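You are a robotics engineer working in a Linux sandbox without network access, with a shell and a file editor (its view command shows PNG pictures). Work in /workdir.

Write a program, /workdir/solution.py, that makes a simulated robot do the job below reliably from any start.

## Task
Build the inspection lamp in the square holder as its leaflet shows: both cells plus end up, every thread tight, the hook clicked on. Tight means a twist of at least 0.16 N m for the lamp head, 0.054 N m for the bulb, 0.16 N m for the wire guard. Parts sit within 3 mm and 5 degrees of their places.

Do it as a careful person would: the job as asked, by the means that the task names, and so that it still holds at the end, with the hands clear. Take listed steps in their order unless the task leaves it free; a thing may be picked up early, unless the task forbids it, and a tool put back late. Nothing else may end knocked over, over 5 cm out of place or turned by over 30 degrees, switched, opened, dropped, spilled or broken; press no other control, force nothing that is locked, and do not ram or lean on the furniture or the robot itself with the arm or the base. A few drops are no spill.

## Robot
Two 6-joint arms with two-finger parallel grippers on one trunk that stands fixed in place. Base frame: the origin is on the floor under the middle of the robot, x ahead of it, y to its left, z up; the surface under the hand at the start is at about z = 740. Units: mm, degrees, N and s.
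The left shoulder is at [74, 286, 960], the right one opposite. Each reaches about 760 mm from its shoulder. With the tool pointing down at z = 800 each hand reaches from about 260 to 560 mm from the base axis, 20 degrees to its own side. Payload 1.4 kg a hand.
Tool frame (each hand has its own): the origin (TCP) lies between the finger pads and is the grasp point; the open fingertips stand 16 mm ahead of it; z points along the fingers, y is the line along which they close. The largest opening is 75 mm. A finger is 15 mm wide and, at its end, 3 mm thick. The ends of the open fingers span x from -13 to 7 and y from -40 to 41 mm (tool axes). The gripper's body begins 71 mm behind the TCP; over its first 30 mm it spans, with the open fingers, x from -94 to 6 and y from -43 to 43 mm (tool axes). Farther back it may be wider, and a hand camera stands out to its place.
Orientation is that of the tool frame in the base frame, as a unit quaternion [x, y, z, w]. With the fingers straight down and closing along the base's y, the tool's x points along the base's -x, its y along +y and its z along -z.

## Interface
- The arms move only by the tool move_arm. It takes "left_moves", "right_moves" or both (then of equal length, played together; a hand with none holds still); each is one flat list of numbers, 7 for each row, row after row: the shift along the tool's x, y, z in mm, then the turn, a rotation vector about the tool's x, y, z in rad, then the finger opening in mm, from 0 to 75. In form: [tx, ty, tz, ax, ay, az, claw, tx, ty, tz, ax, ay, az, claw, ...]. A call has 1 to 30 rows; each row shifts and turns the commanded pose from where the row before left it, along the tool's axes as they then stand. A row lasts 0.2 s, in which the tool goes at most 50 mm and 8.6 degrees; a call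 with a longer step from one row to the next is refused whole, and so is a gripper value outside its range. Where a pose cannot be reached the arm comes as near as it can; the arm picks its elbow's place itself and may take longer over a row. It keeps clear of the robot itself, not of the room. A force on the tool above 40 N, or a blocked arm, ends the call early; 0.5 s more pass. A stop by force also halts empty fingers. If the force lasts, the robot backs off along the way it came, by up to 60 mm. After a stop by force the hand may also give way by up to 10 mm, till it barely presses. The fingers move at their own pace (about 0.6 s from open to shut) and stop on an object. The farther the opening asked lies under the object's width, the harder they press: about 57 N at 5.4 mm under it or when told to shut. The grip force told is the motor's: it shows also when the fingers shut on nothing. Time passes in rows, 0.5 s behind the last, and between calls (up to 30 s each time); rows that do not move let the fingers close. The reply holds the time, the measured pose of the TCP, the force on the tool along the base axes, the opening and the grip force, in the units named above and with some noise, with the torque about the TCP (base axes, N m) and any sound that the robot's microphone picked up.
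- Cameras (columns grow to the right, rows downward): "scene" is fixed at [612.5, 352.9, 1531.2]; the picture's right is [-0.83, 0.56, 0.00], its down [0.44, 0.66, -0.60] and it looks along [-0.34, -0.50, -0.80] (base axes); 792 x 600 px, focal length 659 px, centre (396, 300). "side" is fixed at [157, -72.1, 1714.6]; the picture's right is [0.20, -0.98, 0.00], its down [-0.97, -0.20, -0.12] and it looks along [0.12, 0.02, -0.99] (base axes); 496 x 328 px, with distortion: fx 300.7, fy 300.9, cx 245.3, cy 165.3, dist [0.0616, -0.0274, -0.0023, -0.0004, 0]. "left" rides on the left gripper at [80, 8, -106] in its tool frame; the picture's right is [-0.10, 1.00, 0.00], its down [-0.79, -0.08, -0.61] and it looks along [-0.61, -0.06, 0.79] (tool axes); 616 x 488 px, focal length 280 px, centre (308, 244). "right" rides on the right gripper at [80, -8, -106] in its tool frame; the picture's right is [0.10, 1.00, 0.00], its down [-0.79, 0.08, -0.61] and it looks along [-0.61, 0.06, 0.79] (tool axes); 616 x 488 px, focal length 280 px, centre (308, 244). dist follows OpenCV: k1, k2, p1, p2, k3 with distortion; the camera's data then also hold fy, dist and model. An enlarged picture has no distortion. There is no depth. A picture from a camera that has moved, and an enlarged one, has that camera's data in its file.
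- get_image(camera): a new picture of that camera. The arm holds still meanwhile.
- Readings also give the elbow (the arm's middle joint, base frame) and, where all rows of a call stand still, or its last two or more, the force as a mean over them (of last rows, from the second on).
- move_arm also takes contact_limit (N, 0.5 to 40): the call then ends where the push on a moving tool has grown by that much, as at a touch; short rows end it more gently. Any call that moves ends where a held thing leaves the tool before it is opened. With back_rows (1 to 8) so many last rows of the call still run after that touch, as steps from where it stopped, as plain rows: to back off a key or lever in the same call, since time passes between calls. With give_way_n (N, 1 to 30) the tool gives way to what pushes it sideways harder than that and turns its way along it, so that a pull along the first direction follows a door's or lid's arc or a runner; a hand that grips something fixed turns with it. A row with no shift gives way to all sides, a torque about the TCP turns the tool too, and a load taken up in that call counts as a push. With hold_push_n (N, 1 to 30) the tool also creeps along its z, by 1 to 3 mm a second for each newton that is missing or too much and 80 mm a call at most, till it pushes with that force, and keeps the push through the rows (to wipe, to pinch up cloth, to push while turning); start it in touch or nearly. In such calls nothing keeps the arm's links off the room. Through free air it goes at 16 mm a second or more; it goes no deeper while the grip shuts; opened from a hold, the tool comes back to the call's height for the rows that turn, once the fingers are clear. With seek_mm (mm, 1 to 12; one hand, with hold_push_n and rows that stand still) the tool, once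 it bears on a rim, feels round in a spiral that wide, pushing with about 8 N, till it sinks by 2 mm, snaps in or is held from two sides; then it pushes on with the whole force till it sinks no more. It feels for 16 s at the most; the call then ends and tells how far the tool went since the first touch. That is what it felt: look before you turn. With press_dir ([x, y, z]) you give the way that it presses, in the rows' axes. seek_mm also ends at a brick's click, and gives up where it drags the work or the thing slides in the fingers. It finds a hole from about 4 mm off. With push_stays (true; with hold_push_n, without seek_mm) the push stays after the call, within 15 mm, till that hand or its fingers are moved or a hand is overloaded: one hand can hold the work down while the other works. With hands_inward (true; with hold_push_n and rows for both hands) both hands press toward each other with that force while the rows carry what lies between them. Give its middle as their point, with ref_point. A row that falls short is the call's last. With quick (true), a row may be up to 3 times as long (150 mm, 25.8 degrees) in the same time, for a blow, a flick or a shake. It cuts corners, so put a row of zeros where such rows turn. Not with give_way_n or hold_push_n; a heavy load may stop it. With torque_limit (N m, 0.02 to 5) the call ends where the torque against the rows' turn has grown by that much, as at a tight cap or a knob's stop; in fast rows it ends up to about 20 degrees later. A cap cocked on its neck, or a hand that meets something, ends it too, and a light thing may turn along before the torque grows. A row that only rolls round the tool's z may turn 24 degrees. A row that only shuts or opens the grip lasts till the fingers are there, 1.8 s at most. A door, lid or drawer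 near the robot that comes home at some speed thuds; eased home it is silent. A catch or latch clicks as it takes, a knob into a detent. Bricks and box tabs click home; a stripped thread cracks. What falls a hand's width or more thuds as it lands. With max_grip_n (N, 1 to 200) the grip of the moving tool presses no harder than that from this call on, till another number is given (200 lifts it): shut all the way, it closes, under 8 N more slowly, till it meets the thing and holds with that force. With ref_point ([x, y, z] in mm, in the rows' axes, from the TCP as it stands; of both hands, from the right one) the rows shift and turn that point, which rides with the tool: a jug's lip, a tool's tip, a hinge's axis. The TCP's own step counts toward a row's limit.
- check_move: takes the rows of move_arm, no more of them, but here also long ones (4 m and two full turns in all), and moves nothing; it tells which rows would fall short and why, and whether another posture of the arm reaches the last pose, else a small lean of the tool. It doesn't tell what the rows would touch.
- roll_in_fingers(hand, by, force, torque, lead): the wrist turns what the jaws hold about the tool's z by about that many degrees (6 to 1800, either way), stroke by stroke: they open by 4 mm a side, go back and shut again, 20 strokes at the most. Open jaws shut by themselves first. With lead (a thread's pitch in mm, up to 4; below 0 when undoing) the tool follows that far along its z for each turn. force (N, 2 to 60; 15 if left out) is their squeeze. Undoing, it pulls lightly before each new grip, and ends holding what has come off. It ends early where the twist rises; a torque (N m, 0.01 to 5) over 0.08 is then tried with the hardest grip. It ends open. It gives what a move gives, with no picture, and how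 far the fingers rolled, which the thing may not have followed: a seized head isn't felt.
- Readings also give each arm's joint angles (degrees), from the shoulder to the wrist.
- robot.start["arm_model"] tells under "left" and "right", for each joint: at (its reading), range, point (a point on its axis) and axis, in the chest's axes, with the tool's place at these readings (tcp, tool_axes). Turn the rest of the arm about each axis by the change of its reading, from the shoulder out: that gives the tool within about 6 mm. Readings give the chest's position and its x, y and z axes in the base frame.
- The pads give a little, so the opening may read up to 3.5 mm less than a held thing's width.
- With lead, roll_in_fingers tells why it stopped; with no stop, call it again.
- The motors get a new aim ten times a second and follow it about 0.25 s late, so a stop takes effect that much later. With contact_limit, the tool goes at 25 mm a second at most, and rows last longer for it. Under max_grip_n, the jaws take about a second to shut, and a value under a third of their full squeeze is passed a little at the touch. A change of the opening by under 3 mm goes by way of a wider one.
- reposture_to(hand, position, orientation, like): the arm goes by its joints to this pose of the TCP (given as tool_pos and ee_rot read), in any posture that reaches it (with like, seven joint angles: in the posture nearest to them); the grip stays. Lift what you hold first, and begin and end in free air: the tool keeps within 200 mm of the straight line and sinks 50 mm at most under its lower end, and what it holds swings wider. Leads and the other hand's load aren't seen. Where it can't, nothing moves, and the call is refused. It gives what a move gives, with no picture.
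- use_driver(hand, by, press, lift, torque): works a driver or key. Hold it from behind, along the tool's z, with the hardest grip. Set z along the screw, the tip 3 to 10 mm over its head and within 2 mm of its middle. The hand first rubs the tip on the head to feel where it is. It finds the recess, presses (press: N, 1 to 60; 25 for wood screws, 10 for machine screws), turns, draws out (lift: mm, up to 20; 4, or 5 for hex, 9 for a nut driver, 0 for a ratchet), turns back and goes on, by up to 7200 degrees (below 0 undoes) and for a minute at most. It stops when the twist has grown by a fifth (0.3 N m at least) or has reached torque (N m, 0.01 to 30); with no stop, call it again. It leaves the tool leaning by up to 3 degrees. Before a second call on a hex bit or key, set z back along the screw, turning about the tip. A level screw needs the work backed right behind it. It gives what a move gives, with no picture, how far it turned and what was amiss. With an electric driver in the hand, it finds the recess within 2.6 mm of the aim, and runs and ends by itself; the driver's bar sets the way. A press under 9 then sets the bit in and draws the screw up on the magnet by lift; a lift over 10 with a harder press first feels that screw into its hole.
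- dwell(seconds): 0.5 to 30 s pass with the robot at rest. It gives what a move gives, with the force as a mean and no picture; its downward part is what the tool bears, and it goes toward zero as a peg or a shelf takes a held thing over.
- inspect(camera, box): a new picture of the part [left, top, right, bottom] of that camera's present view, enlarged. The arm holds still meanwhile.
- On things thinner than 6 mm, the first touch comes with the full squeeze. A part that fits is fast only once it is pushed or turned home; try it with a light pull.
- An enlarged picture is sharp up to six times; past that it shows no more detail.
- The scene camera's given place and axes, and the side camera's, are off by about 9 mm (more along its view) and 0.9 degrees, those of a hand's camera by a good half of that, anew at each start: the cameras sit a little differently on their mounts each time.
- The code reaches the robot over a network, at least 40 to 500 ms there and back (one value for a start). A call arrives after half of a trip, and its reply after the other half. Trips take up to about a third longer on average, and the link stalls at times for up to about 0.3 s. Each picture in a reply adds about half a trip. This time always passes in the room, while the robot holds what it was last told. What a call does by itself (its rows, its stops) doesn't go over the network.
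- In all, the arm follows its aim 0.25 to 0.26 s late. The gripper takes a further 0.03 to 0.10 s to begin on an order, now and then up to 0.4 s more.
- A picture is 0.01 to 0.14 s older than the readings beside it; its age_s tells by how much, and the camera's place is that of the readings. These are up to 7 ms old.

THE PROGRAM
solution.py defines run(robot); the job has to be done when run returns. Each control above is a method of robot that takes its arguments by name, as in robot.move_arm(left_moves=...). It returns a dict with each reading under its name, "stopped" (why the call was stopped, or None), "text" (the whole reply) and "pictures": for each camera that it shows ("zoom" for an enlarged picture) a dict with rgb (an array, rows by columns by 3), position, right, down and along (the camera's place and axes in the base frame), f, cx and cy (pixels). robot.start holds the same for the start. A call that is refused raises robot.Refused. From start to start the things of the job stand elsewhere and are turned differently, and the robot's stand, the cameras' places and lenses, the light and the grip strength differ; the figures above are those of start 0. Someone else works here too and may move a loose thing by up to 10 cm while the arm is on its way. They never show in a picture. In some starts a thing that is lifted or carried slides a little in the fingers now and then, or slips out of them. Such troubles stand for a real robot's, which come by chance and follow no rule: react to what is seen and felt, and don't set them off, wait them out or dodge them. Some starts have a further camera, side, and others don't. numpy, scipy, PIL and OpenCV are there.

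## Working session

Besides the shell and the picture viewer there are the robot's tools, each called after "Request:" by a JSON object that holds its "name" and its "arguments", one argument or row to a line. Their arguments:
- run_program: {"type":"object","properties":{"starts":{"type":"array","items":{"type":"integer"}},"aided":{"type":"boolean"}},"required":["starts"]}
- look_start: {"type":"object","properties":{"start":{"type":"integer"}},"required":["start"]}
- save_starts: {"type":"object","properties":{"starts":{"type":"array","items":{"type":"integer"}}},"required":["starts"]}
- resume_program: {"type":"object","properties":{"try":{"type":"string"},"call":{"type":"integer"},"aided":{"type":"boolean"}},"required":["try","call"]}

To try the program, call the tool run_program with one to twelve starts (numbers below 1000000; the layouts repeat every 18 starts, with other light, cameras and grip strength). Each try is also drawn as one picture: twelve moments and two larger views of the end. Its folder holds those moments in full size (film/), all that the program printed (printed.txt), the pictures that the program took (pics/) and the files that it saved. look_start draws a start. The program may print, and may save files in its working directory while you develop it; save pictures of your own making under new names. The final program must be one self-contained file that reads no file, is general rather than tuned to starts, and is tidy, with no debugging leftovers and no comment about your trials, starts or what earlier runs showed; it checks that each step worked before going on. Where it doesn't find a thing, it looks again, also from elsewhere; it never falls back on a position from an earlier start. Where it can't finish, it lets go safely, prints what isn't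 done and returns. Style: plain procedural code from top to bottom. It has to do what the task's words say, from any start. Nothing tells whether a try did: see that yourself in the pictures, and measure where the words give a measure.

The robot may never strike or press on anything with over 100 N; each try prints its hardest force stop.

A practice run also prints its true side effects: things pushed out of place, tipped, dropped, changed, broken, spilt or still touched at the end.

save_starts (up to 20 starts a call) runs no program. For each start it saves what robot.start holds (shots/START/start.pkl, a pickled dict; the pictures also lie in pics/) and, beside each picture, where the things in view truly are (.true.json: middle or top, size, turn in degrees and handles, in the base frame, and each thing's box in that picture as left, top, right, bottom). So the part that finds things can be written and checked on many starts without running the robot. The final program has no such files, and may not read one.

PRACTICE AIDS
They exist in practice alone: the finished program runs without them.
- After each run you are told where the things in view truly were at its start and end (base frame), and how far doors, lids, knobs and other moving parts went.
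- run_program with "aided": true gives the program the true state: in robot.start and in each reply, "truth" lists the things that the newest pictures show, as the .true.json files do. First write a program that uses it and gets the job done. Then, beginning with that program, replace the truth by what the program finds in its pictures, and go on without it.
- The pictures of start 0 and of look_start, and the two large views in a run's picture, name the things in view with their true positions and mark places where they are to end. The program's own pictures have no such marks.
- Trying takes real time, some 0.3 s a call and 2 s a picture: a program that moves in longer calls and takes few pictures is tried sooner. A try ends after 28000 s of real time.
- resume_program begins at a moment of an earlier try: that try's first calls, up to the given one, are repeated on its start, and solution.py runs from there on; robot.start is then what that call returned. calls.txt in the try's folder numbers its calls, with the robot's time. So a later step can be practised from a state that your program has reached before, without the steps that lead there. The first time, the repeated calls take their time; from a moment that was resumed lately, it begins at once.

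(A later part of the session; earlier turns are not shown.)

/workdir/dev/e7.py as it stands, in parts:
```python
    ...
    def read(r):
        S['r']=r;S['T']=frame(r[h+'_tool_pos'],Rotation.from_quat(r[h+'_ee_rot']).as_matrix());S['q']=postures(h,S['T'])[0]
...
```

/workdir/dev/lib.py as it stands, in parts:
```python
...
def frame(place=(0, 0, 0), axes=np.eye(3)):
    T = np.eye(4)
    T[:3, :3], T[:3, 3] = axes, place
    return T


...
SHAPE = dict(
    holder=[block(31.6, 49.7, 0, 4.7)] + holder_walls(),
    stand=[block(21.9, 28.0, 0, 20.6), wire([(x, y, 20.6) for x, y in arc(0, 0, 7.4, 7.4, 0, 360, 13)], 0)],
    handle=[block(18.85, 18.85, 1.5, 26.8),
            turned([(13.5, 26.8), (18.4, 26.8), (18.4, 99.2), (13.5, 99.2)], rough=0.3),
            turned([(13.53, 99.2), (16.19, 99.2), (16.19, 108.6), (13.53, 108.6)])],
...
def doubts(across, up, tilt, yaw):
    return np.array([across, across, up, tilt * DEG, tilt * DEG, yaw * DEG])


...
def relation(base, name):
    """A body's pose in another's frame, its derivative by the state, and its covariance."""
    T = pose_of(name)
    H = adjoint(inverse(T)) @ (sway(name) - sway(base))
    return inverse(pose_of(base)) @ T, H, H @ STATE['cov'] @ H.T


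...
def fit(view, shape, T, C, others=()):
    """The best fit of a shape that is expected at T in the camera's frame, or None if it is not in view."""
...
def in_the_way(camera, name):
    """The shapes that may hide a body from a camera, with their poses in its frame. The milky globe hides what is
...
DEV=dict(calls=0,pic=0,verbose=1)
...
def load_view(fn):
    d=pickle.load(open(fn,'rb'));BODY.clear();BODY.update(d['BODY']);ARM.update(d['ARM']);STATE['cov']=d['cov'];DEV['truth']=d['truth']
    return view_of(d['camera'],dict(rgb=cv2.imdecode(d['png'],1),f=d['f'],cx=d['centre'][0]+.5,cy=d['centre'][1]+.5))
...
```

Request:
{"name": "run_program", "arguments": {
  "starts": [123,124,125,127,128,129,137,134,144,140,131,138],
  "aided": true
}}

```text
start 123: the program ran to its end; ended at 862 s after 422 calls; force stops 0; side effects: none; picture: runs/034_start123/film.png
truly, at the start (base frame, mm): lamp handle middle [551.0, 6.0, 794.0], turned 76.0 degrees; dry cell middle [585.0, 99.0, 765.0], turned -141.0 degrees; dry cell middle [486.0, 78.0, 765.0], turned 158.0 degrees; reflector middle [380.0, -173.0, 748.0], turned -45.0 degrees; lamp globe middle [495.0, -212.0, 774.0], turned 39.0 degrees; lamp head middle [372.0, 173.0, 758.0], turned 0.0 degrees; bulb middle [365.0, -2.0, 765.0], turned -30.0 degrees; wire guard middle [583.0, -214.0, 783.0], turned -162.0 degrees; swivel hook middle [535.0, -114.0, 767.0], turned 99.0 degrees; yellow patch lead middle [395.0, -457.0, 743.0]; red scrap tray middle [365.0, 350.0, 752.0], turned -87.0 degrees; yellow banana plug middle [541.0, -535.0, 747.0], turned 90.0 degrees; yellow banana plug middle [541.0, -379.0, 747.0], turned 90.0 degrees; blue banana plug middle [541.0, -582.0, 747.0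], turned 90.0 degrees; stripped gear middle [515.0, 365.0, 754.0], turned -90.0 degrees; black thumb nut middle [465.0, 469.0, 876.0], turned -90.0 degrees
truly, at the end (base frame, mm): lamp handle middle [465.0, -10.0, 799.0], turned 91.0 degrees; dry cell middle [465.0, -10.0, 778.0], turned -149.0 degrees; dry cell middle [466.0, -10.0, 828.0], turned 162.0 degrees; reflector middle [466.0, -10.0, 875.0], turned -26.0 degrees; lamp globe middle [466.0, -9.0, 901.0], turned 59.0 degrees; lamp head middle [465.0, -10.0, 863.0], turned -13.0 degrees; bulb middle [465.0, -10.0, 894.0], turned -40.0 degrees; wire guard middle [465.0, -10.0, 911.0], turned -134.0 degrees; swivel hook middle [465.0, -10.0, 975.0], turned 73.0 degrees; black thumb nut middle [465.0, 469.0, 876.0], turned -90.0 degrees; gearbox cover middle [465.0, 530.0, 858.0], turned -90.0 degrees; yellow patch lead middle [395.0, -457.0, 743.0]; red scrap tray middle [365.0, 350.0, 752.0], turned -87.0 degrees; stripped gear middle [515.0, 365.0, 754.0], turned -90.0 degrees; yellow banana plug middle [541.0, -379.0, 747.0], turned 90.0 degrees; yellow banana plug middle [541.0, -535.0, 747.0], turned 90.0 degrees
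 || ['The lamp is built.'] t 862.2

start 124: the program ran to its end; ended at 908 s after 457 calls; force stops 0; side effects: none; picture: runs/034_start124/film.png
truly, at the start (base frame, mm): lamp handle middle [366.0, 211.0, 794.0], turned 1.0 degrees; dry cell middle [509.0, 160.0, 765.0], turned -36.0 degrees; dry cell middle [301.0, 153.0, 765.0], turned -84.0 degrees; reflector middle [325.0, 20.0, 748.0], turned -160.0 degrees; lamp globe middle [412.0, -125.0, 774.0], turned 164.0 degrees; lamp head middle [585.0, 248.0, 758.0], turned -89.0 degrees; bulb middle [323.0, -134.0, 765.0], turned 83.0 degrees; wire guard middle [597.0, -7.0, 783.0], turned -102.0 degrees; swivel hook middle [340.0, -188.0, 767.0], turned 71.0 degrees; red scrap tray middle [365.0, 400.0, 752.0], turned -87.0 degrees; yellow patch lead middle [395.0, -407.0, 743.0]; yellow banana plug middle [541.0, -329.0, 747.0], turned 90.0 degrees; stripped gear middle [515.0, 415.0, 754.0], turned -90.0 degrees; black thumb nut middle [465.0, 519.0, 876.0], turned -90.0 degrees
truly, at the end (base frame, mm): lamp handle middle [465.0, 40.0, 799.0], turned 1.0 degrees; dry cell middle [465.0, 41.0, 828.0], turned -31.0 degrees; dry cell middle [464.0, 40.0, 778.0], turned -104.0 degrees; reflector middle [465.0, 41.0, 875.0], turned -145.0 degrees; lamp globe middle [466.0, 40.0, 901.0], turned -180.0 degrees; lamp head middle [465.0, 40.0, 863.0], turned -114.0 degrees; bulb middle [465.0, 40.0, 893.0], turned 109.0 degrees; wire guard middle [465.0, 40.0, 911.0], turned -102.0 degrees; swivel hook middle [465.0, 40.0, 975.0], turned 69.0 degrees; black thumb nut middle [465.0, 519.0, 876.0], turned -90.0 degrees; gearbox cover middle [465.0, 580.0, 858.0], turned -90.0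 degrees; red scrap tray middle [365.0, 400.0, 752.0], turned -87.0 degrees; yellow patch lead middle [395.0, -407.0, 743.0]; stripped gear middle [515.0, 415.0, 754.0], turned -90.0 degrees; yellow banana plug middle [541.0, -485.0, 747.0], turned 90.0 degrees; blue banana plug middle [541.0, -532.0, 747.0], turned 90.0 degrees
 || ['The lamp is built.'] t 907.9

start 125: the program ran to its end; ended at 1554 s after 913 calls; force stops 0; side effects: none; picture: runs/034_start125/film.png
truly, at the start (base frame, mm): lamp handle middle [484.0, -212.0, 794.0], turned -14.0 degrees; dry cell middle [531.0, 145.0, 765.0], turned -1.0 degrees; dry cell middle [448.0, 203.0, 765.0], turned -169.0 degrees; reflector middle [471.0, 75.0, 748.0], turned 72.0 degrees; lamp globe middle [516.0, -147.0, 774.0], turned -92.0 degrees; lamp head middle [334.0, 166.0, 758.0], turned -149.0 degrees; bulb middle [573.0, 36.0, 765.0], turned 72.0 degrees; wire guard middle [553.0, -66.0, 783.0], turned 167.0 degrees; swivel hook middle [399.0, -233.0, 767.0], turned 97.0 degrees; black thumb nut middle [465.0, 419.0, 876.0], turned -90.0 degrees; gearbox cover middle [465.0, 480.0, 858.0], turned -90.0 degrees; red scrap tray middle [365.0, 300.0, 752.0], turned -87.0 degrees; stripped gear middle [515.0, 315.0, 754.0], turned -90.0 degrees; yellow patch lead middle [395.0, -507.0, 743.0]; yellow banana plug middle [541.0, -429.0, 747.0], turned 90.0 degrees
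truly, at the end (base frame, mm): lamp handle middle [465.0, -60.0, 799.0], turned 1.0 degrees; dry cell middle [465.0, -59.0, 778.0], turned -75.0 degrees; dry cell middle [465.0, -61.0, 828.0], turned 164.0 degrees; reflector middle [465.0, -60.0, 875.0], turned 65.0 degrees; lamp globe middle [465.0, -61.0, 901.0], turned -38.0 degrees; lamp head middle [465.0, -60.0, 863.0], turned -143.0 degrees; bulb middle [465.0, -60.0, 894.0], turned -13.0 degrees; wire guard middle [465.0, -60.0, 911.0], turned 162.0 degrees; swivel hook middle [465.0, -60.0, 975.0], turned 113.0 degrees; black thumb nut middle [465.0, 419.0, 876.0], turned -90.0 degrees; gearbox cover middle [465.0, 480.0, 858.0], turned -90.0 degrees; yellow patch lead middle [395.0, -507.0, 743.0]; red scrap tray middle [365.0, 300.0, 752.0], turned -87.0 degrees; yellow banana plug middle [541.0, -429.0, 747.0], turned 90.0 degrees; stripped gear middle [515.0, 315.0, 754.0], turned -90.0 degrees; yellow banana plug middle [541.0, -585.0, 747.0], turned 90.0 degrees
the left arm stopped: stopped in row 11 (left hand): the held thing left the tool; the commanded pose is now the measured one; the bulb is not where it was; the cell 1 cannot be brought to its place; the bulb is not where it was || ['The lamp is built.'] t 1553.8

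start 127: the program ran to its end; ended at 903 s after 443 calls; force stops 0; side effects: none; picture: runs/034_start127/film.png
truly, at the start (base frame, mm): lamp handle middle [615.0, -159.0, 794.0], turned -99.0 degrees; dry cell middle [467.0, 193.0, 765.0], turned 132.0 degrees; dry cell middle [520.0, 156.0, 765.0], turned -168.0 degrees; reflector middle [504.0, -155.0, 748.0], turned 143.0 degrees; lamp globe middle [390.0, 130.0, 774.0], turned 169.0 degrees; lamp head middle [592.0, 4.0, 758.0], turned -125.0 degrees; bulb middle [576.0, 114.0, 765.0], turned -117.0 degrees; wire guard middle [510.0, -233.0, 783.0], turned 78.0 degrees; swivel hook middle [424.0, -134.0, 767.0], turned 23.0 degrees; black thumb nut middle [465.0, 419.0, 876.0], turned -90.0 degrees; yellow patch lead middle [395.0, -507.0, 743.0]; gearbox cover middle [465.0, 480.0, 858.0], turned -90.0 degrees; red scrap tray middle [365.0, 300.0, 752.0], turned -87.0 degrees; yellow banana plug middle [541.0, -429.0, 747.0], turned 90.0 degrees; yellow banana plug middle [541.0, -585.0, 747.0], turned 90.0 degrees; blue banana plug middle [541.0, -632.0, 747.0], turned 90.0 degrees
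truly, at the end (base frame, mm): lamp handle middle [465.0, -60.0, 799.0], turned -89.0 degrees; dry cell middle [465.0, -60.0, 828.0], turned 107.0 degrees; dry cell middle [464.0, -60.0, 778.0], turned 89.0 degrees; reflector middle [465.0, -60.0, 875.0], turned 123.0 degrees; lamp globe middle [465.0, -60.0, 901.0], turned 145.0 degrees; lamp head middle [465.0, -60.0, 863.0], turned -136.0 degrees; bulb middle [465.0, -60.0, 893.0], turned -117.0 degrees; wire guard middle [465.0, -60.0, 911.0], turned 98.0 degrees; swivel hook middle [465.0, -60.0, 975.0], turned 28.0 degrees; yellow patch lead middle [395.0, -507.0, 743.0]; red scrap tray middle [365.0, 300.0, 752.0], turned -87.0 degrees; yellow banana plug middle [541.0, -429.0, 747.0], turned 90.0 degrees; yellow banana plug middle [541.0, -585.0, 747.0], turned 90.0 degrees; stripped gear middle [515.0, 315.0, 754.0], turned -90.0 degrees; blue banana plug middle [541.0, -632.0, 747.0], turned 90.0 degrees
the cell 1 is not where it was || ['The lamp is built.'] t 903.1

start 128: the program ran to its end; ended at 1027 s after 470 calls; force stops 0; side effects: none; picture: runs/034_start128/film.png
truly, at the start (base frame, mm): lamp handle middle [512.0, 74.0, 794.0], turned 173.0 degrees; dry cell middle [368.0, 212.0, 765.0], turned -126.0 degrees; dry cell middle [198.0, 49.0, 765.0], turned -1.0 degrees; reflector middle [414.0, 61.0, 748.0], turned 21.0 degrees; lamp globe middle [298.0, -37.0, 774.0], turned -79.0 degrees; lamp head middle [222.0, -28.0, 758.0], turned 168.0 degrees; bulb middle [376.0, -178.0, 765.0], turned -60.0 degrees; wire guard middle [460.0, -126.0, 783.0], turned -45.0 degrees; swivel hook middle [355.0, 92.0, 767.0], turned 71.0 degrees; red scrap tray middle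 [265.0, 300.0, 752.0], turned -87.0 degrees; stripped gear middle [415.0, 315.0, 754.0], turned -90.0 degrees; gearbox cover middle [365.0, 480.0, 858.0], turned -90.0 degrees; yellow banana plug middle [441.0, -429.0, 747.0], turned 90.0 degrees; lamp leaflet middle [671.0, -59.0, 873.0], turned -93.0 degrees; yellow patch lead middle [295.0, -507.0, 743.0]
truly, at the end (base frame, mm): lamp handle middle [365.0, -60.0, 799.0], turned -179.0 degrees; dry cell middle [366.0, -59.0, 828.0], turned -146.0 degrees; dry cell middle [365.0, -61.0, 778.0], turned -26.0 degrees; reflector middle [365.0, -60.0, 875.0], turned 7.0 degrees; lamp globe middle [366.0, -60.0, 901.0], turned -103.0 degrees; lamp head middle [365.0, -60.0, 863.0], turned 50.0 degrees; bulb middle [365.0, -60.0, 894.0], turned -70.0 degrees; wire guard middle [365.0, -60.0, 911.0], turned -59.0 degrees; swivel hook middle [365.0, -60.0, 975.0], turned 56.0 degrees; gearbox cover middle [365.0, 480.0, 858.0], turned -90.0 degrees; yellow patch lead middle [295.0, -507.0, 743.0]; red scrap tray middle [265.0, 300.0, 752.0], turned -87.0 degrees; stripped gear middle [415.0, 315.0, 754.0], turned -90.0 degrees; yellow banana plug middle [441.0, -429.0, 747.0], turned 90.0 degrees; yellow banana plug middle [441.0, -585.0, 747.0], turned 90.0 degrees; blue banana plug middle [441.0, -632.0, 747.0], turned 90.0 degrees
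 || ['The lamp is built.'] t 1026.9

start 129: the program ran to its end; ended at 855 s after 427 calls; force stops 0; side effects: none; picture: runs/034_start129/film.png
truly, at the start (base frame, mm): lamp handle middle [616.0, 17.0, 794.0], turned 124.0 degrees; dry cell middle [473.0, 178.0, 765.0], turned 125.0 degrees; dry cell middle [337.0, 282.0, 765.0], turned -18.0 degrees; reflector middle [624.0, -58.0, 748.0], turned -37.0 degrees; lamp globe middle [343.0, -129.0, 774.0], turned 108.0 degrees; lamp head middle [602.0, 229.0, 758.0], turned 12.0 degrees; bulb middle [560.0, 115.0, 765.0], turned -147.0 degrees; wire guard middle [463.0, -116.0, 783.0], turned -123.0 degrees; swivel hook middle [322.0, 167.0, 767.0], turned -174.0 degrees; yellow patch lead middle [395.0, -407.0, 743.0]; red scrap tray middle [365.0, 400.0, 752.0], turned -87.0 degrees; black thumb nut middle [465.0, 519.0, 876.0], turned -90.0 degrees; stripped gear middle [515.0, 415.0, 754.0], turned -90.0 degrees; yellow banana plug middle [541.0, -485.0, 747.0], turned 90.0 degrees; yellow banana plug middle [541.0, -329.0, 747.0], turned 90.0 degrees; blue banana plug middle [541.0, -532.0, 747.0], turned 90.0 degrees
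truly, at the end (base frame, mm): lamp handle middle [465.0, 40.0, 799.0], turned 91.0 degrees; dry cell middle [465.0, 40.0, 778.0], turned 111.0 degrees; dry cell middle [466.0, 40.0, 828.0], turned -15.0 degrees; reflector middle [465.0, 39.0, 875.0], turned -47.0 degrees; lamp globe middle [465.0, 39.0, 901.0], turned 134.0 degrees; lamp head middle [465.0, 40.0, 863.0], turned -11.0 degrees; bulb middle [465.0, 40.0, 893.0], turned -159.0 degrees; wire guard middle [465.0, 40.0, 911.0], turned -148.0 degrees; swivel hook middle [465.0, 40.0, 975.0], turned 111.0 degrees; black thumb nut middle [465.0, 519.0, 876.0], turned -90.0 degrees; red scrap tray middle [365.0, 400.0, 752.0], turned -87.0 degrees; gearbox cover middle [465.0, 580.0, 858.0], turned -90.0 degrees; yellow patch lead middle [395.0, -407.0, 743.0]; stripped gear middle [515.0, 415.0, 754.0], turned -90.0 degrees; yellow banana plug middle [541.0, -485.0, 747.0], turned 90.0 degrees; blue banana plug middle [541.0, -532.0, 747.0], turned 90.0 degrees
 || ['The lamp is built.'] t 854.7

start 137: the program ran to its end; ended at 918 s after 438 calls; force stops 0; side effects: none; picture: runs/034_start137/film.png
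truly, at the start (base frame, mm): lamp handle middle [344.0, 50.0, 794.0], turned 81.0 degrees; dry cell middle [399.0, 116.0, 765.0], turned 122.0 degrees; dry cell middle [251.0, -2.0, 765.0], turned -85.0 degrees; reflector middle [507.0, -106.0, 748.0], turned -143.0 degrees; lamp globe middle [462.0, -204.0, 774.0], turned -56.0 degrees; lamp head middle [269.0, -120.0, 758.0], turned 99.0 degrees; bulb middle [434.0, -5.0, 765.0], turned -90.0 degrees; wire guard middle [465.0, -307.0, 783.0], turned -47.0 degrees; swivel hook middle [371.0, -193.0, 767.0], turned -63.0 degrees; red scrap tray middle [265.0, 250.0, 752.0], turned -87.0 degrees; stripped gear middle [415.0, 265.0, 754.0], turned -90.0 degrees; black thumb nut middle [365.0, 369.0, 876.0], turned -90.0 degrees; yellow banana plug middle [441.0, -479.0, 747.0], turned 90.0 degrees; yellow patch lead middle [295.0, -557.0, 743.0]; lamp leaflet middle [662.0, -89.0, 873.0], turned -89.0 degrees; gearbox cover middle [365.0, 430.0, 858.0], turned -90.0 degrees
truly, at the end (base frame, mm): lamp handle middle [365.0, -110.0, 799.0], turned 91.0 degrees; dry cell middle [365.0, -110.0, 828.0], turned 110.0 degrees; dry cell middle [365.0, -110.0, 778.0], turned -143.0 degrees; reflector middle [365.0, -110.0, 875.0], turned -148.0 degrees; lamp globe middle [365.0, -109.0, 901.0], turned 10.0 degrees; lamp head middle [365.0, -110.0, 863.0], turned 51.0 degrees; bulb middle [365.0, -110.0, 893.0], turned -75.0 degrees; wire guard middle [365.0, -110.0, 911.0], turned -14.0 degrees; swivel hook middle [365.0, -110.0, 975.0], turned -120.0 degrees; gearbox cover middle [365.0, 430.0, 858.0], turned -90.0 degrees; black thumb nut middle [365.0, 369.0, 876.0], turned -90.0 degrees; yellow patch lead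 middle [295.0, -557.0, 743.0]; yellow banana plug middle [441.0, -479.0, 747.0], turned 90.0 degrees; red scrap tray middle [265.0, 250.0, 752.0], turned -87.0 degrees; stripped gear middle [415.0, 265.0, 754.0], turned -90.0 degrees; yellow banana plug middle [441.0, -635.0, 747.0], turned 90.0 degrees
the globe is not where it was || ['The lamp is built.'] t 917.5

start 134: the program ran to its end; ended at 958 s after 490 calls; force stops 0; side effects: none; picture: runs/034_start134/film.png
truly, at the start (base frame, mm): lamp handle middle [608.0, 22.0, 794.0], turned 121.0 degrees; dry cell middle [576.0, 301.0, 765.0], turned 142.0 degrees; dry cell middle [392.0, 150.0, 765.0], turned -137.0 degrees; reflector middle [388.0, 251.0, 748.0], turned 9.0 degrees; lamp globe middle [551.0, -67.0, 774.0], turned 129.0 degrees; lamp head middle [614.0, 115.0, 758.0], turned 149.0 degrees; bulb middle [515.0, 100.0, 770.0], turned 75.0 degrees; wire guard middle [465.0, -70.0, 783.0], turned 72.0 degrees; swivel hook middle [390.0, -105.0, 767.0], turned 133.0 degrees; yellow patch lead middle [445.0, -357.0, 743.0]; yellow banana plug middle [591.0, -279.0, 747.0], turned 90.0 degrees; red scrap tray middle [415.0, 450.0, 752.0], turned -87.0 degrees
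truly, at the end (base frame, mm): lamp handle middle [515.0, 90.0, 799.0], turned 91.0 degrees; dry cell middle [516.0, 89.0, 828.0], turned 122.0 degrees; dry cell middle [515.0, 90.0, 778.0], turned -127.0 degrees; reflector middle [515.0, 90.0, 875.0], turned -11.0 degrees; lamp globe middle [516.0, 90.0, 901.0], turned 123.0 degrees; lamp head middle [515.0, 90.0, 863.0], turned -156.0 degrees; bulb middle [515.0, 90.0, 894.0], turned 81.0 degrees; wire guard middle [515.0, 90.0, 911.0], turned 106.0 degrees; swivel hook middle [515.0, 90.0, 975.0], turned 159.0 degrees; red scrap tray middle [415.0, 450.0, 752.0], turned -87.0 degrees; black thumb nut middle [515.0, 569.0, 876.0], turned -90.0 degrees; yellow patch lead middle [445.0, -357.0, 743.0]; gearbox cover middle [515.0, 630.0, 858.0], turned -90.0 degrees; stripped gear middle [565.0, 465.0, 754.0], turned -90.0 degrees; yellow banana plug middle [591.0, -435.0, 747.0], turned 90.0 degrees; blue banana plug middle [591.0, -482.0, 747.0], turned 90.0 degrees
the left arm stopped: stopped in row 5 (left hand): the held thing left the tool; the commanded pose is now the measured one || ['The lamp is built.'] t 957.5

start 144: the program ran to its end; ended at 1036 s after 518 calls; force stops 0; side effects: none; picture: runs/034_start144/film.png
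truly, at the start (base frame, mm): lamp handle middle [419.0, 105.0, 794.0], turned 10.0 degrees; dry cell middle [286.0, 190.0, 765.0], turned 165.0 degrees; dry cell middle [242.0, -40.0, 765.0], turned 84.0 degrees; reflector middle [446.0, -193.0, 748.0], turned 178.0 degrees; lamp globe middle [230.0, -199.0, 774.0], turned -81.0 degrees; lamp head middle [357.0, -187.0, 758.0], turned 163.0 degrees; bulb middle [369.0, -62.0, 770.0], turned 43.0 degrees; wire guard middle [445.0, 16.0, 783.0], turned -174.0 degrees; swivel hook middle [237.0, -263.0, 767.0], turned 57.0 degrees; yellow banana plug middle [441.0, -429.0, 747.0], turned 90.0 degrees; yellow patch lead middle [295.0, -507.0, 743.0]; red scrap tray middle [265.0, 300.0, 752.0], turned -87.0 degrees; stripped gear middle [415.0, 315.0, 754.0], turned -90.0 degrees; black thumb nut middle [365.0, 419.0, 876.0], turned -90.0 degrees; yellow banana plug middle [441.0, -585.0, 747.0], turned 90.0 degrees; lamp leaflet middle [659.0, -31.0, 873.0], turned -91.0 degrees
truly, at the end (base frame, mm): lamp handle middle [365.0, -60.0, 799.0], turned 1.0 degrees; dry cell middle [365.0, -60.0, 778.0], turned 137.0 degrees; dry cell middle [366.0, -60.0, 828.0], turned 55.0 degrees; reflector middle [366.0, -61.0, 875.0], turned 162.0 degrees; lamp globe middle [365.0, -61.0, 901.0], turned 159.0 degrees; lamp head middle [365.0, -60.0, 863.0], turned -167.0 degrees; bulb middle [365.0, -60.0, 893.0], turned 46.0 degrees; wire guard middle [365.0, -60.0, 911.0], turned -130.0 degrees; swivel hook middle [365.0, -60.0, 975.0], turned 101.0 degrees; black thumb nut middle [365.0, 419.0, 876.0], turned -90.0 degrees; gearbox cover middle [365.0, 480.0, 858.0], turned -90.0 degrees; yellow patch lead middle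 [295.0, -507.0, 743.0]; red scrap tray middle [265.0, 300.0, 752.0], turned -87.0 degrees; yellow banana plug middle [441.0, -429.0, 747.0], turned 90.0 degrees; yellow banana plug middle [441.0, -585.0, 747.0], turned 90.0 degrees; blue banana plug middle [441.0, -632.0, 747.0], turned 90.0 degrees
the globe is not where it was; the guard is not where it was; the hook does not go in || ['The lamp is built.'] t 1035.5

start 140: the program ran to its end; ended at 856 s after 467 calls; force stops 0; side effects: none; picture: runs/034_start140/film.png
truly, at the start (base frame, mm): lamp handle middle [535.0, -5.0, 794.0], turned -160.0 degrees; dry cell middle [389.0, 124.0, 765.0], turned 171.0 degrees; dry cell middle [495.0, 136.0, 765.0], turned 128.0 degrees; reflector middle [401.0, -81.0, 748.0], turned -158.0 degrees; lamp globe middle [241.0, -155.0, 774.0], turned 168.0 degrees; lamp head middle [476.0, 73.0, 758.0], turned -83.0 degrees; bulb middle [414.0, 219.0, 765.0], turned -133.0 degrees; wire guard middle [529.0, -115.0, 783.0], turned -152.0 degrees; swivel hook middle [327.0, 166.0, 767.0], turned 167.0 degrees; yellow patch lead middle [345.0, -407.0, 743.0]; yellow banana plug middle [491.0, -485.0, 747.0], turned 90.0 degrees; blue banana plug middle [491.0, -532.0, 747.0], turned 90.0 degrees; yellow banana plug middle [491.0, -329.0, 747.0], turned 90.0 degrees; red scrap tray middle [315.0, 400.0, 752.0], turned -87.0 degrees; stripped gear middle [465.0, 415.0, 754.0], turned -90.0 degrees
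truly, at the end (base frame, mm): lamp handle middle [415.0, 40.0, 799.0], turned -179.0 degrees; dry cell middle [415.0, 40.0, 778.0], turned 154.0 degrees; dry cell middle [415.0, 40.0, 828.0], turned 147.0 degrees; reflector middle [415.0, 40.0, 875.0], turned -158.0 degrees; lamp globe middle [415.0, 41.0, 901.0], turned -139.0 degrees; lamp head middle [415.0, 40.0, 863.0], turned -108.0 degrees; bulb middle [415.0, 40.0, 893.0], turned -153.0 degrees; wire guard middle [415.0, 40.0, 911.0], turned -165.0 degrees; swivel hook middle [415.0, 40.0, 975.0], turned 157.0 degrees; gearbox cover middle [415.0, 580.0, 858.0], turned -90.0 degrees; red scrap tray middle [315.0, 400.0, 752.0], turned -87.0 degrees; yellow patch lead middle [345.0, -407.0, 743.0]; yellow banana plug middle [491.0, -485.0, 747.0], turned 90.0 degrees; blue banana plug middle [491.0, -532.0, 747.0], turned 90.0 degrees; yellow banana plug middle [491.0, -329.0, 747.0], turned 90.0 degrees
 || ['The lamp is built.'] t 856.0

start 131: the program ran to its end; ended at 956 s after 445 calls; force stops 0; side effects: none; picture: runs/034_start131/film.png
truly, at the start (base frame, mm): lamp handle middle [553.0, -60.0, 794.0], turned 105.0 degrees; dry cell middle [528.0, 260.0, 765.0], turned -35.0 degrees; dry cell middle [477.0, 81.0, 765.0], turned 101.0 degrees; reflector middle [457.0, 211.0, 748.0], turned 93.0 degrees; lamp globe middle [364.0, -57.0, 774.0], turned 55.0 degrees; lamp head middle [540.0, 11.0, 758.0], turned -91.0 degrees; bulb middle [297.0, -28.0, 765.0], turned -23.0 degrees; wire guard middle [552.0, -140.0, 783.0], turned -77.0 degrees; swivel hook middle [346.0, 37.0, 767.0], turned -167.0 degrees; red scrap tray middle [315.0, 350.0, 752.0], turned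 -87.0 degrees; stripped gear middle [465.0, 365.0, 754.0], turned -90.0 degrees; yellow banana plug middle [491.0, -379.0, 747.0], turned 90.0 degrees; black thumb nut middle [415.0, 469.0, 876.0], turned -90.0 degrees; yellow patch lead middle [345.0, -457.0, 743.0]; lamp leaflet middle [722.0, 27.0, 873.0], turned -89.0 degrees; gearbox cover middle [415.0, 530.0, 858.0], turned -90.0 degrees
truly, at the end (base frame, mm): lamp handle middle [415.0, -10.0, 799.0], turned 91.0 degrees; dry cell middle [416.0, -10.0, 828.0], turned -70.0 degrees; dry cell middle [415.0, -10.0, 778.0], turned 119.0 degrees; reflector middle [415.0, -10.0, 875.0], turned 64.0 degrees; lamp globe middle [416.0, -10.0, 901.0], turned 57.0 degrees; lamp head middle [415.0, -10.0, 863.0], turned -99.0 degrees; bulb middle [415.0, -10.0, 894.0], turned -4.0 degrees; wire guard middle [415.0, -10.0, 911.0], turned -54.0 degrees; swivel hook middle [415.0, -10.0, 975.0], turned -175.0 degrees; black thumb nut middle [415.0, 469.0, 876.0], turned -90.0 degrees; gearbox cover middle [415.0, 530.0, 858.0], turned -90.0 degrees; yellow patch lead middle [345.0, -457.0, 743.0]; red scrap tray middle [315.0, 350.0, 752.0], turned -87.0 degrees; stripped gear middle [465.0, 365.0, 754.0], turned -90.0 degrees; yellow banana plug middle [491.0, -379.0, 747.0], turned 90.0 degrees; yellow banana plug middle [491.0, -535.0, 747.0], turned 90.0 degrees
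 || ['The lamp is built.'] t 955.9

start 138: the program ran to its end; ended at 915 s after 447 calls; force stops 0; side effects: none; picture: runs/034_start138/film.png
truly, at the start (base frame, mm): lamp handle middle [429.0, 165.0, 794.0], turned -54.0 degrees; dry cell middle [461.0, 327.0, 765.0], turned 108.0 degrees; dry cell middle [364.0, 10.0, 765.0], turned -5.0 degrees; reflector middle [605.0, 6.0, 748.0], turned 179.0 degrees; lamp globe middle [573.0, -72.0, 774.0], turned 41.0 degrees; lamp head middle [587.0, 245.0, 758.0], turned 127.0 degrees; bulb middle [422.0, 229.0, 765.0], turned -72.0 degrees; wire guard middle [532.0, -169.0, 783.0], turned 164.0 degrees; swivel hook middle [432.0, -109.0, 767.0], turned -75.0 degrees; yellow patch lead middle [395.0, -407.0, 743.0]; red scrap tray middle [365.0, 400.0, 752.0], turned -87.0 degrees; stripped gear middle [515.0, 415.0, 754.0], turned -90.0 degrees; black thumb nut middle [465.0, 519.0, 876.0], turned -90.0 degrees; yellow banana plug middle [541.0, -485.0, 747.0], turned 90.0 degrees; blue banana plug middle [541.0, -532.0, 747.0], turned 90.0 degrees; yellow banana plug middle [541.0, -329.0, 747.0], turned 90.0 degrees
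truly, at the end (base frame, mm): lamp handle middle [465.0, 40.0, 799.0], turned -89.0 degrees; dry cell middle [466.0, 40.0, 828.0], turned 37.0 degrees; reflector middle [465.0, 40.0, 875.0], turned -167.0 degrees; lamp globe middle [466.0, 40.0, 901.0], turned 24.0 degrees; lamp head middle [465.0, 40.0, 863.0], turned 101.0 degrees; bulb middle [465.0, 40.0, 894.0], turned -91.0 degrees; wire guard middle [465.0, 40.0, 911.0], turned -172.0 degrees; swivel hook middle [465.0, 40.0, 975.0], turned -113.0 degrees; black thumb nut middle [465.0, 519.0, 876.0], turned -90.0 degrees; gearbox cover middle [465.0, 580.0, 858.0], turned -90.0 degrees; red scrap tray middle [365.0, 400.0, 752.0], turned -87.0 degrees; yellow patch lead middle [395.0, -407.0, 743.0]; stripped gear middle [515.0, 415.0, 754.0], turned -90.0 degrees; yellow banana plug middle [541.0, -485.0, 747.0], turned 90.0 degrees; blue banana plug middle [541.0, -532.0, 747.0], turned 90.0 degrees; yellow banana plug middle [541.0, -329.0, 747.0], turned 90.0 degrees
 || ['The lamp is built.'] t 914.5
```

```bash
cd /workdir; for s in 125 134 144 137; do echo == $s; grep "FOUND\|TROUBLE\|>> move_aside\|RIGHT\|SPOT\|seen_at.*True\|heard" runs/034_start$s/log.txt | awk '/TROUBLE/{t=1} t' | grep -v "heard: a snap\|snap" | cut -c1-165 | awk '!s[substr($0,index($0,"]"),40)]++' | head -24; done
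```

```text
== 125
[84] TROUBLE the left arm stopped: stopped in row 11 (left hand): the held thing left the tool; the commanded pose is now the measured one | 
[185] FOUND cell 1 LYING camera scene [523.  67. 753.] | cell[551.0, 57.0] z737.0 t90 y-122.0 cell[448.0, 203.0] z740.0 t0 y-169.0
[186] >> move_aside ['cell 1'] t 249.4
[186] RIGHT cell 1 [523.  67. 753.] None
[186] >> move_aside ['bulb'] t 249.4
[188] TROUBLE the bulb is not where it was | bulb[554.0, -94.0] z735.0 t90 y31.0
[288] FOUND bulb LYING camera scene [ 559. -120.  752.] | bulb[554.0, -94.0] z735.0 t90 y31.0
[289] >> move_aside ['cell 1'] t 348.0
[289] RIGHT cell 1 [522.  68. 752.] ('left', -32, 20)
[298] SPOT cell 1 [308. -32. 738.] [-163.   90.]
[306] >> move_aside ['cell 1'] t 397.9
[306] RIGHT cell 1 [309. -33. 752.] ('left', 17, -5)
[316] SPOT cell 1 [308. -32. 738.] [-33. -90.]
[323] >> move_aside ['cell 1'] t 439.7
[323] RIGHT cell 1 [314. -23. 750.] ('left', -34, 5)
[332] SPOT cell 1 [548. 117. 738.] [  9. -90.]
[339] >> move_aside ['cell 1'] t 473.4
[339] RIGHT cell 1 [549. 116. 752.] ('left', 10, 10)
[348] SPOT cell 1 [548. 117. 738.] [-11. -90.]
[355] TROUBLE the cell 1 cannot be brought to its place | cell[527.0, 126.0] z735.0 t90 y-101.0 cell[448.0, 203.0] z740.0 t0 y-169.0
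[365] FOUND cell 1 LYING camera scene [544. 117. 753.] | cell[527.0, 126.0] z735.0 t90 y-101.0 cell[448.0, 203.0] z740.0 t0 y-169.0
[366] >> move_aside ['cell 1'] t 511.0
[366] RIGHT cell 1 [544. 117. 752.] ('left', -11, 30)
[375] SPOT cell 1 [548. 117. 738.] [89. -8.]
== 134
[244] TROUBLE the left arm stopped: stopped in row 5 (left hand): the held thing left the tool; the commanded pose is now the measured one | 
[255] FOUND reflector  camera scene [364. 237. 740.] | reflector[370.0, 243.0] z740.0 t0 y1.0
== 144
[55] TROUBLE the globe is not where it was | globe[230.0, -199.0] z740.0 t0 y-81.0
[65] FOUND globe  camera scene [ 233. -202.  740.] | globe[230.0, -199.0] z740.0 t0 y-81.0
[66] >> move_aside ['globe'] t 96.2
[75] SPOT globe [ 458. -121.  740.] [-56.   0.]
[366] TROUBLE the guard is not where it was | guard[469.0, -59.0] z740.0 t0 y-175.0
[376] FOUND guard  camera scene [478. -52. 740.] | guard[469.0, -59.0] z740.0 t0 y-175.0
[496] TROUBLE the hook does not go in | hook[364.0, -59.0] z952.0 t1 y100.0
[502] seen_at hook True
== 137
[290] TROUBLE the globe is not where it was | globe[428.0, -258.0] z740.0 t0 y-56.0
[300] FOUND globe  camera scene [ 434. -249.  740.] | globe[428.0, -258.0] z740.0 t0 y-56.0
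```

```bash
cd /workdir; grep "globe" runs/034_start144/log.txt | grep "see\|FOUND" | head -14 | cut -c1-90; sed -n '/PLAN hook/,$p' runs/034_start144/log.txt | tac | sed '/>> pick_up/q' | tac | grep "joint\|jiggle\|text\|>>\|TROUBLE\|gripped\|PLAN" | cut -c1-170 | awk 'NR<=16 || NR>46' | head -44; grep "PLAN hook" runs/034_start144/log.txt | tail -2
```

```text
[18] FOUND globe  camera scene [ 230. -203.  740.] | globe[230.0, -199.0] z740.0 t0 y-81.0
[19]    see scene globe 0.61 moved [ 0.1  0.2  0.3  0.1 -0.1  0.1]
[22]    see left globe 0.00 moved [-0.  0.  0.  0. -0.  0.]
[32]    see left globe 0.00 moved [ 0.  0.  0.  0. -0. -0.]
[35]    see right globe 0.38 moved [-0.  0.  0. -0. -0. -0.]
[37]    see right globe 0.00 moved [ 0.  0.  0. -0.  0.  0.]
[55]    see right globe 0.42 moved [-2.4 -4.4  1.1 -1.   0.9  0. ]
[65] FOUND globe  camera scene [ 233. -202.  740.] | globe[230.0, -199.0] z740.0 t0 y-81.0
[66]    see scene globe 0.62 moved [ 0.   0.1  0.1  0.1 -0.  -0. ]
[68]    see right globe 0.45 moved [-1.2 -1.2  2.8 -0.4  0.5  0.2]
[70]    see right globe 0.54 moved [-1.  -0.3  1.1 -0.3  0.3  0.2]
[72]    see right globe 0.57 moved [-0.4 -0.2  0.5 -0.1  0.1  0. ]
[75]    see right globe 0.83 moved [ 0.7 -0.9  0.8 -0.2  0.1 -0. ]
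[77]    see right globe 0.86 moved [-0.  -0.   0.1  0.1 -0.1 -0. ]
[458] >> pick_up ['hook'] t 920.8
[465] gripped 22.6 37.5
[467] >> bring ['hook'] t 940.8
[469] joint left hook [0.88 0.7 ] at [ -2.73   3.97 113.77] tilt [0.3 0.2] sd [0.36 0.14 0.28] | hook[362.0, -63.0] z982.0 t1 y100.0
[471] joint left hook [0.86 0.7 ] at [-1.01 -0.08 97.09] tilt [-0.1 -0. ] sd [0.29 0.1  0.22] | hook[365.0, -60.0] z966.0 t0 y99.0
[471] >> work_in ['hook'] t 952.3
[474] joint left hook [0.87 0.7 ] at [ 1.21 -0.26 88.91] tilt [-0.4 -0.3] sd [0.3  0.1  0.23] | hook[364.0, -58.0] z958.0 t0 y100.0
[476] joint left hook [0.87 0.69] at [-0.5  -1.41 91.18] tilt [ 0.2 -0.1] sd [0.26 0.09 0.2 ] | hook[366.0, -59.0] z960.0 t1 y100.0
[478] joint left hook [0.85 0.7 ] at [-0.86 -1.26 89.24] tilt [-0. -0.] sd [0.24 0.08 0.18] | hook[366.0, -59.0] z958.0 t1 y100.0
[480] joint left hook [0.86 0.69] at [ 0.7   0.28 88.98] tilt [-0.2 -0.1] sd [0.23 0.08 0.18] | hook[364.0, -58.0] z958.0 t0 y100.0
[481] jiggle r 0.3 hook at [-0.32  0.33 84.06] tilt [0.1 0.1] sd [1.11 0 [-2.3, 2.0, -1.4]
[482] jiggle r 0.3 hook at [-0.42 -0.13 83.58] tilt [0.5 0.2] sd [1.2  1 [0.2, -0.5, 0.6]
[483] joint left hook [0.87 0.68] at [-0.91 -0.29 83.51] tilt [0.6 0.2] sd [0.35 0.12 0.25] | hook[365.0, -59.0] z952.0 t1 y100.0
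[484] joint left hook [0.87 0.69] at [-0.51 -0.15 83.69] tilt [0.7 0.3] sd [0.33 0.12 0.23] | hook[365.0, -59.0] z952.0 t1 y100.0
[485] joint left hook [0.87 0.67] at [-0.58 -0.21 83.62] tilt [0.8 0.3] sd [0.32 0.11 0.22] | hook[365.0, -59.0] z952.0 t1 y100.0
[486] joint left hook [0.87 0.68] at [-0.55 -0.12 83.63] tilt [0.8 0.3] sd [0.31 0.11 0.21] | hook[365.0, -59.0] z952.0 t1 y100.0
[458] PLAN hook [ 248. -259.  738.] -> [373. -55. 946.] left tilt 25 pick -91 put -48 swing -48..-48 cpu 90
[502] PLAN hook [373. -54. 947.] -> [373. -54. 947.] left tilt 20 pick -48 put -48 swing -48..-48 cpu 119
```

```bash
cd /workdir; grep -h -B3 ">> press_on" runs/03[34]*/log.txt | grep joint | sed 's/.*at \[\(.*\)\] tilt.*/\1/' | awk '{printf "%s ",$3}'; echo; cd dev; export OMP_NUM_THREADS=1 OPENBLAS_NUM_THREADS=1; cat > t45.py <<'E'
import lib
from lib import *
import glob,re
DEV['save']=0;DEV['verbose']=0
W=sys.stdout.write
ne=lib.nearest_edges;G=[1]
def ne2(*a):
    o,c=ne(*a);return o,np.minimum(1,c*G[0])
lib.nearest_edges=ne2
rows=[]
for f in sorted(glob.glob('../runs/03[34]*/log.txt')):
    L=open(f).read()
    for m in re.finditer(r">> pick_up \['globe'\].*?\[(\d+)\]    see (?:left|right) globe ([\d.]+)",L,re.S):
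        v=load_view(f[:-7]+'s%04d.pkl'%int(m[1]));T,_,C=relation(v['camera'],'globe');oth=in_the_way(v['camera'],'globe');r=[]
        for g in (1,2,3):
            G[0]=g;x=fit(v,SHAPE['globe'],T,C*2,oth);r.append(x['share'] if x else 0)
        for g in (1,2,3):
            G[0]=g;r.append(max((fit(v,SHAPE['globe'],T@frame(d),np.diag(doubts(3,.3,1,0)**2),oth) or dict(share=0))['share'] for d in((25,25,0),(-25,25,0),(25,-25,0),(-25,-25,0))))
        rows.append((f[17:20],float(m[2]),*r))
for r in sorted(rows,key=lambda r:r[1])[:14]: W(r[0]+' '+' '.join('%.2f'%x for x in r[1:])+'\n')
W(str(np.max([r[5:] for r in rows],0))+str(np.median([r[5:] for r in rows],0)))
E
python3 t45.py
```

```text
80.66 80.35 80.83 80.39 78.73 80.41 78.87 80.91 80.22 81.83 80.39 81.32 79.68 80.33 82.04 80.69 80.66 80.23 81.11 79.8 80.52 80.45 80.84 80.23 
137 0.03 0.03 0.04 0.04 0.18 0.18 0.18
119 0.06 0.06 0.08 0.08 0.03 0.05 0.05
119 0.17 0.16 0.17 0.18 0.16 0.17 0.18
144 0.42 0.43 0.57 0.60 0.10 0.11 0.11
144 0.45 0.51 0.58 0.61 0.12 0.14 0.14
126 0.47 0.48 0.53 0.55 0.11 0.13 0.14
129 0.51 0.52 0.60 0.63 0.13 0.15 0.15
125 0.52 0.52 0.60 0.64 0.05 0.07 0.09
124 0.54 0.53 0.63 0.68 0.15 0.18 0.19
123 0.55 0.55 0.62 0.66 0.18 0.19 0.19
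128 0.55 0.55 0.61 0.65 0.16 0.16 0.16
115 0.56 0.56 0.65 0.69 0.17 0.17 0.18
137 0.57 0.57 0.64 0.68 0.22 0.24 0.25
128 0.58 0.58 0.64 0.67 0.19 0.22 0.23
[0.28 0.29 0.31][0.16 0.17 0.18]
```

```bash
cd /workdir; ls; wc -l src/*.py; cat dev/mk.sh; cat dev/ed.py; grep -n "83.5\|\.45" src/*.py
```

```text
dev
pics
runs
shots
solution.py
src
start0
   92 src/a_geo.py
   55 src/b_kin.py
  161 src/c_shapes.py
  161 src/d_filter.py
  194 src/e_vision.py
   93 src/f_search.py
  200 src/g_plan.py
  112 src/h_move.py
   67 src/i_find.py
  431 src/j_steps.py
 1566 total
#!/bin/sh
cd /workdir; cat src/*.py > dev/core.py; cat dev/core.py dev/dbg.py > dev/lib.py
if [ -n "$1" ]; then cd dev; cat lib.py "$@" > ../solution.py; fi
def sub(f,a,b):
    p='/workdir/src/'+f+'.py';s=open(p).read();assert s.count(a)==1,(f,a,s.count(a));open(p,'w').write(s.replace(a,b))
def span(f,a,z,b):
    p='/workdir/src/'+f+'.py';s=open(p).read();i=s.index(a);j=s.index(z,i) if z else len(s);open(p,'w').write(s[:i]+b+s[j:])
src/f_search.py:7:             blue=(-.25, .65, -.8), wood=(.45, -.2, .2))
src/j_steps.py:19:       'hook': joint('guard', 86.8, (86.8,), 79, 83.5, 79.6)}
src/j_steps.py:87:        if look(hand, [name])[0] < .45:
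```

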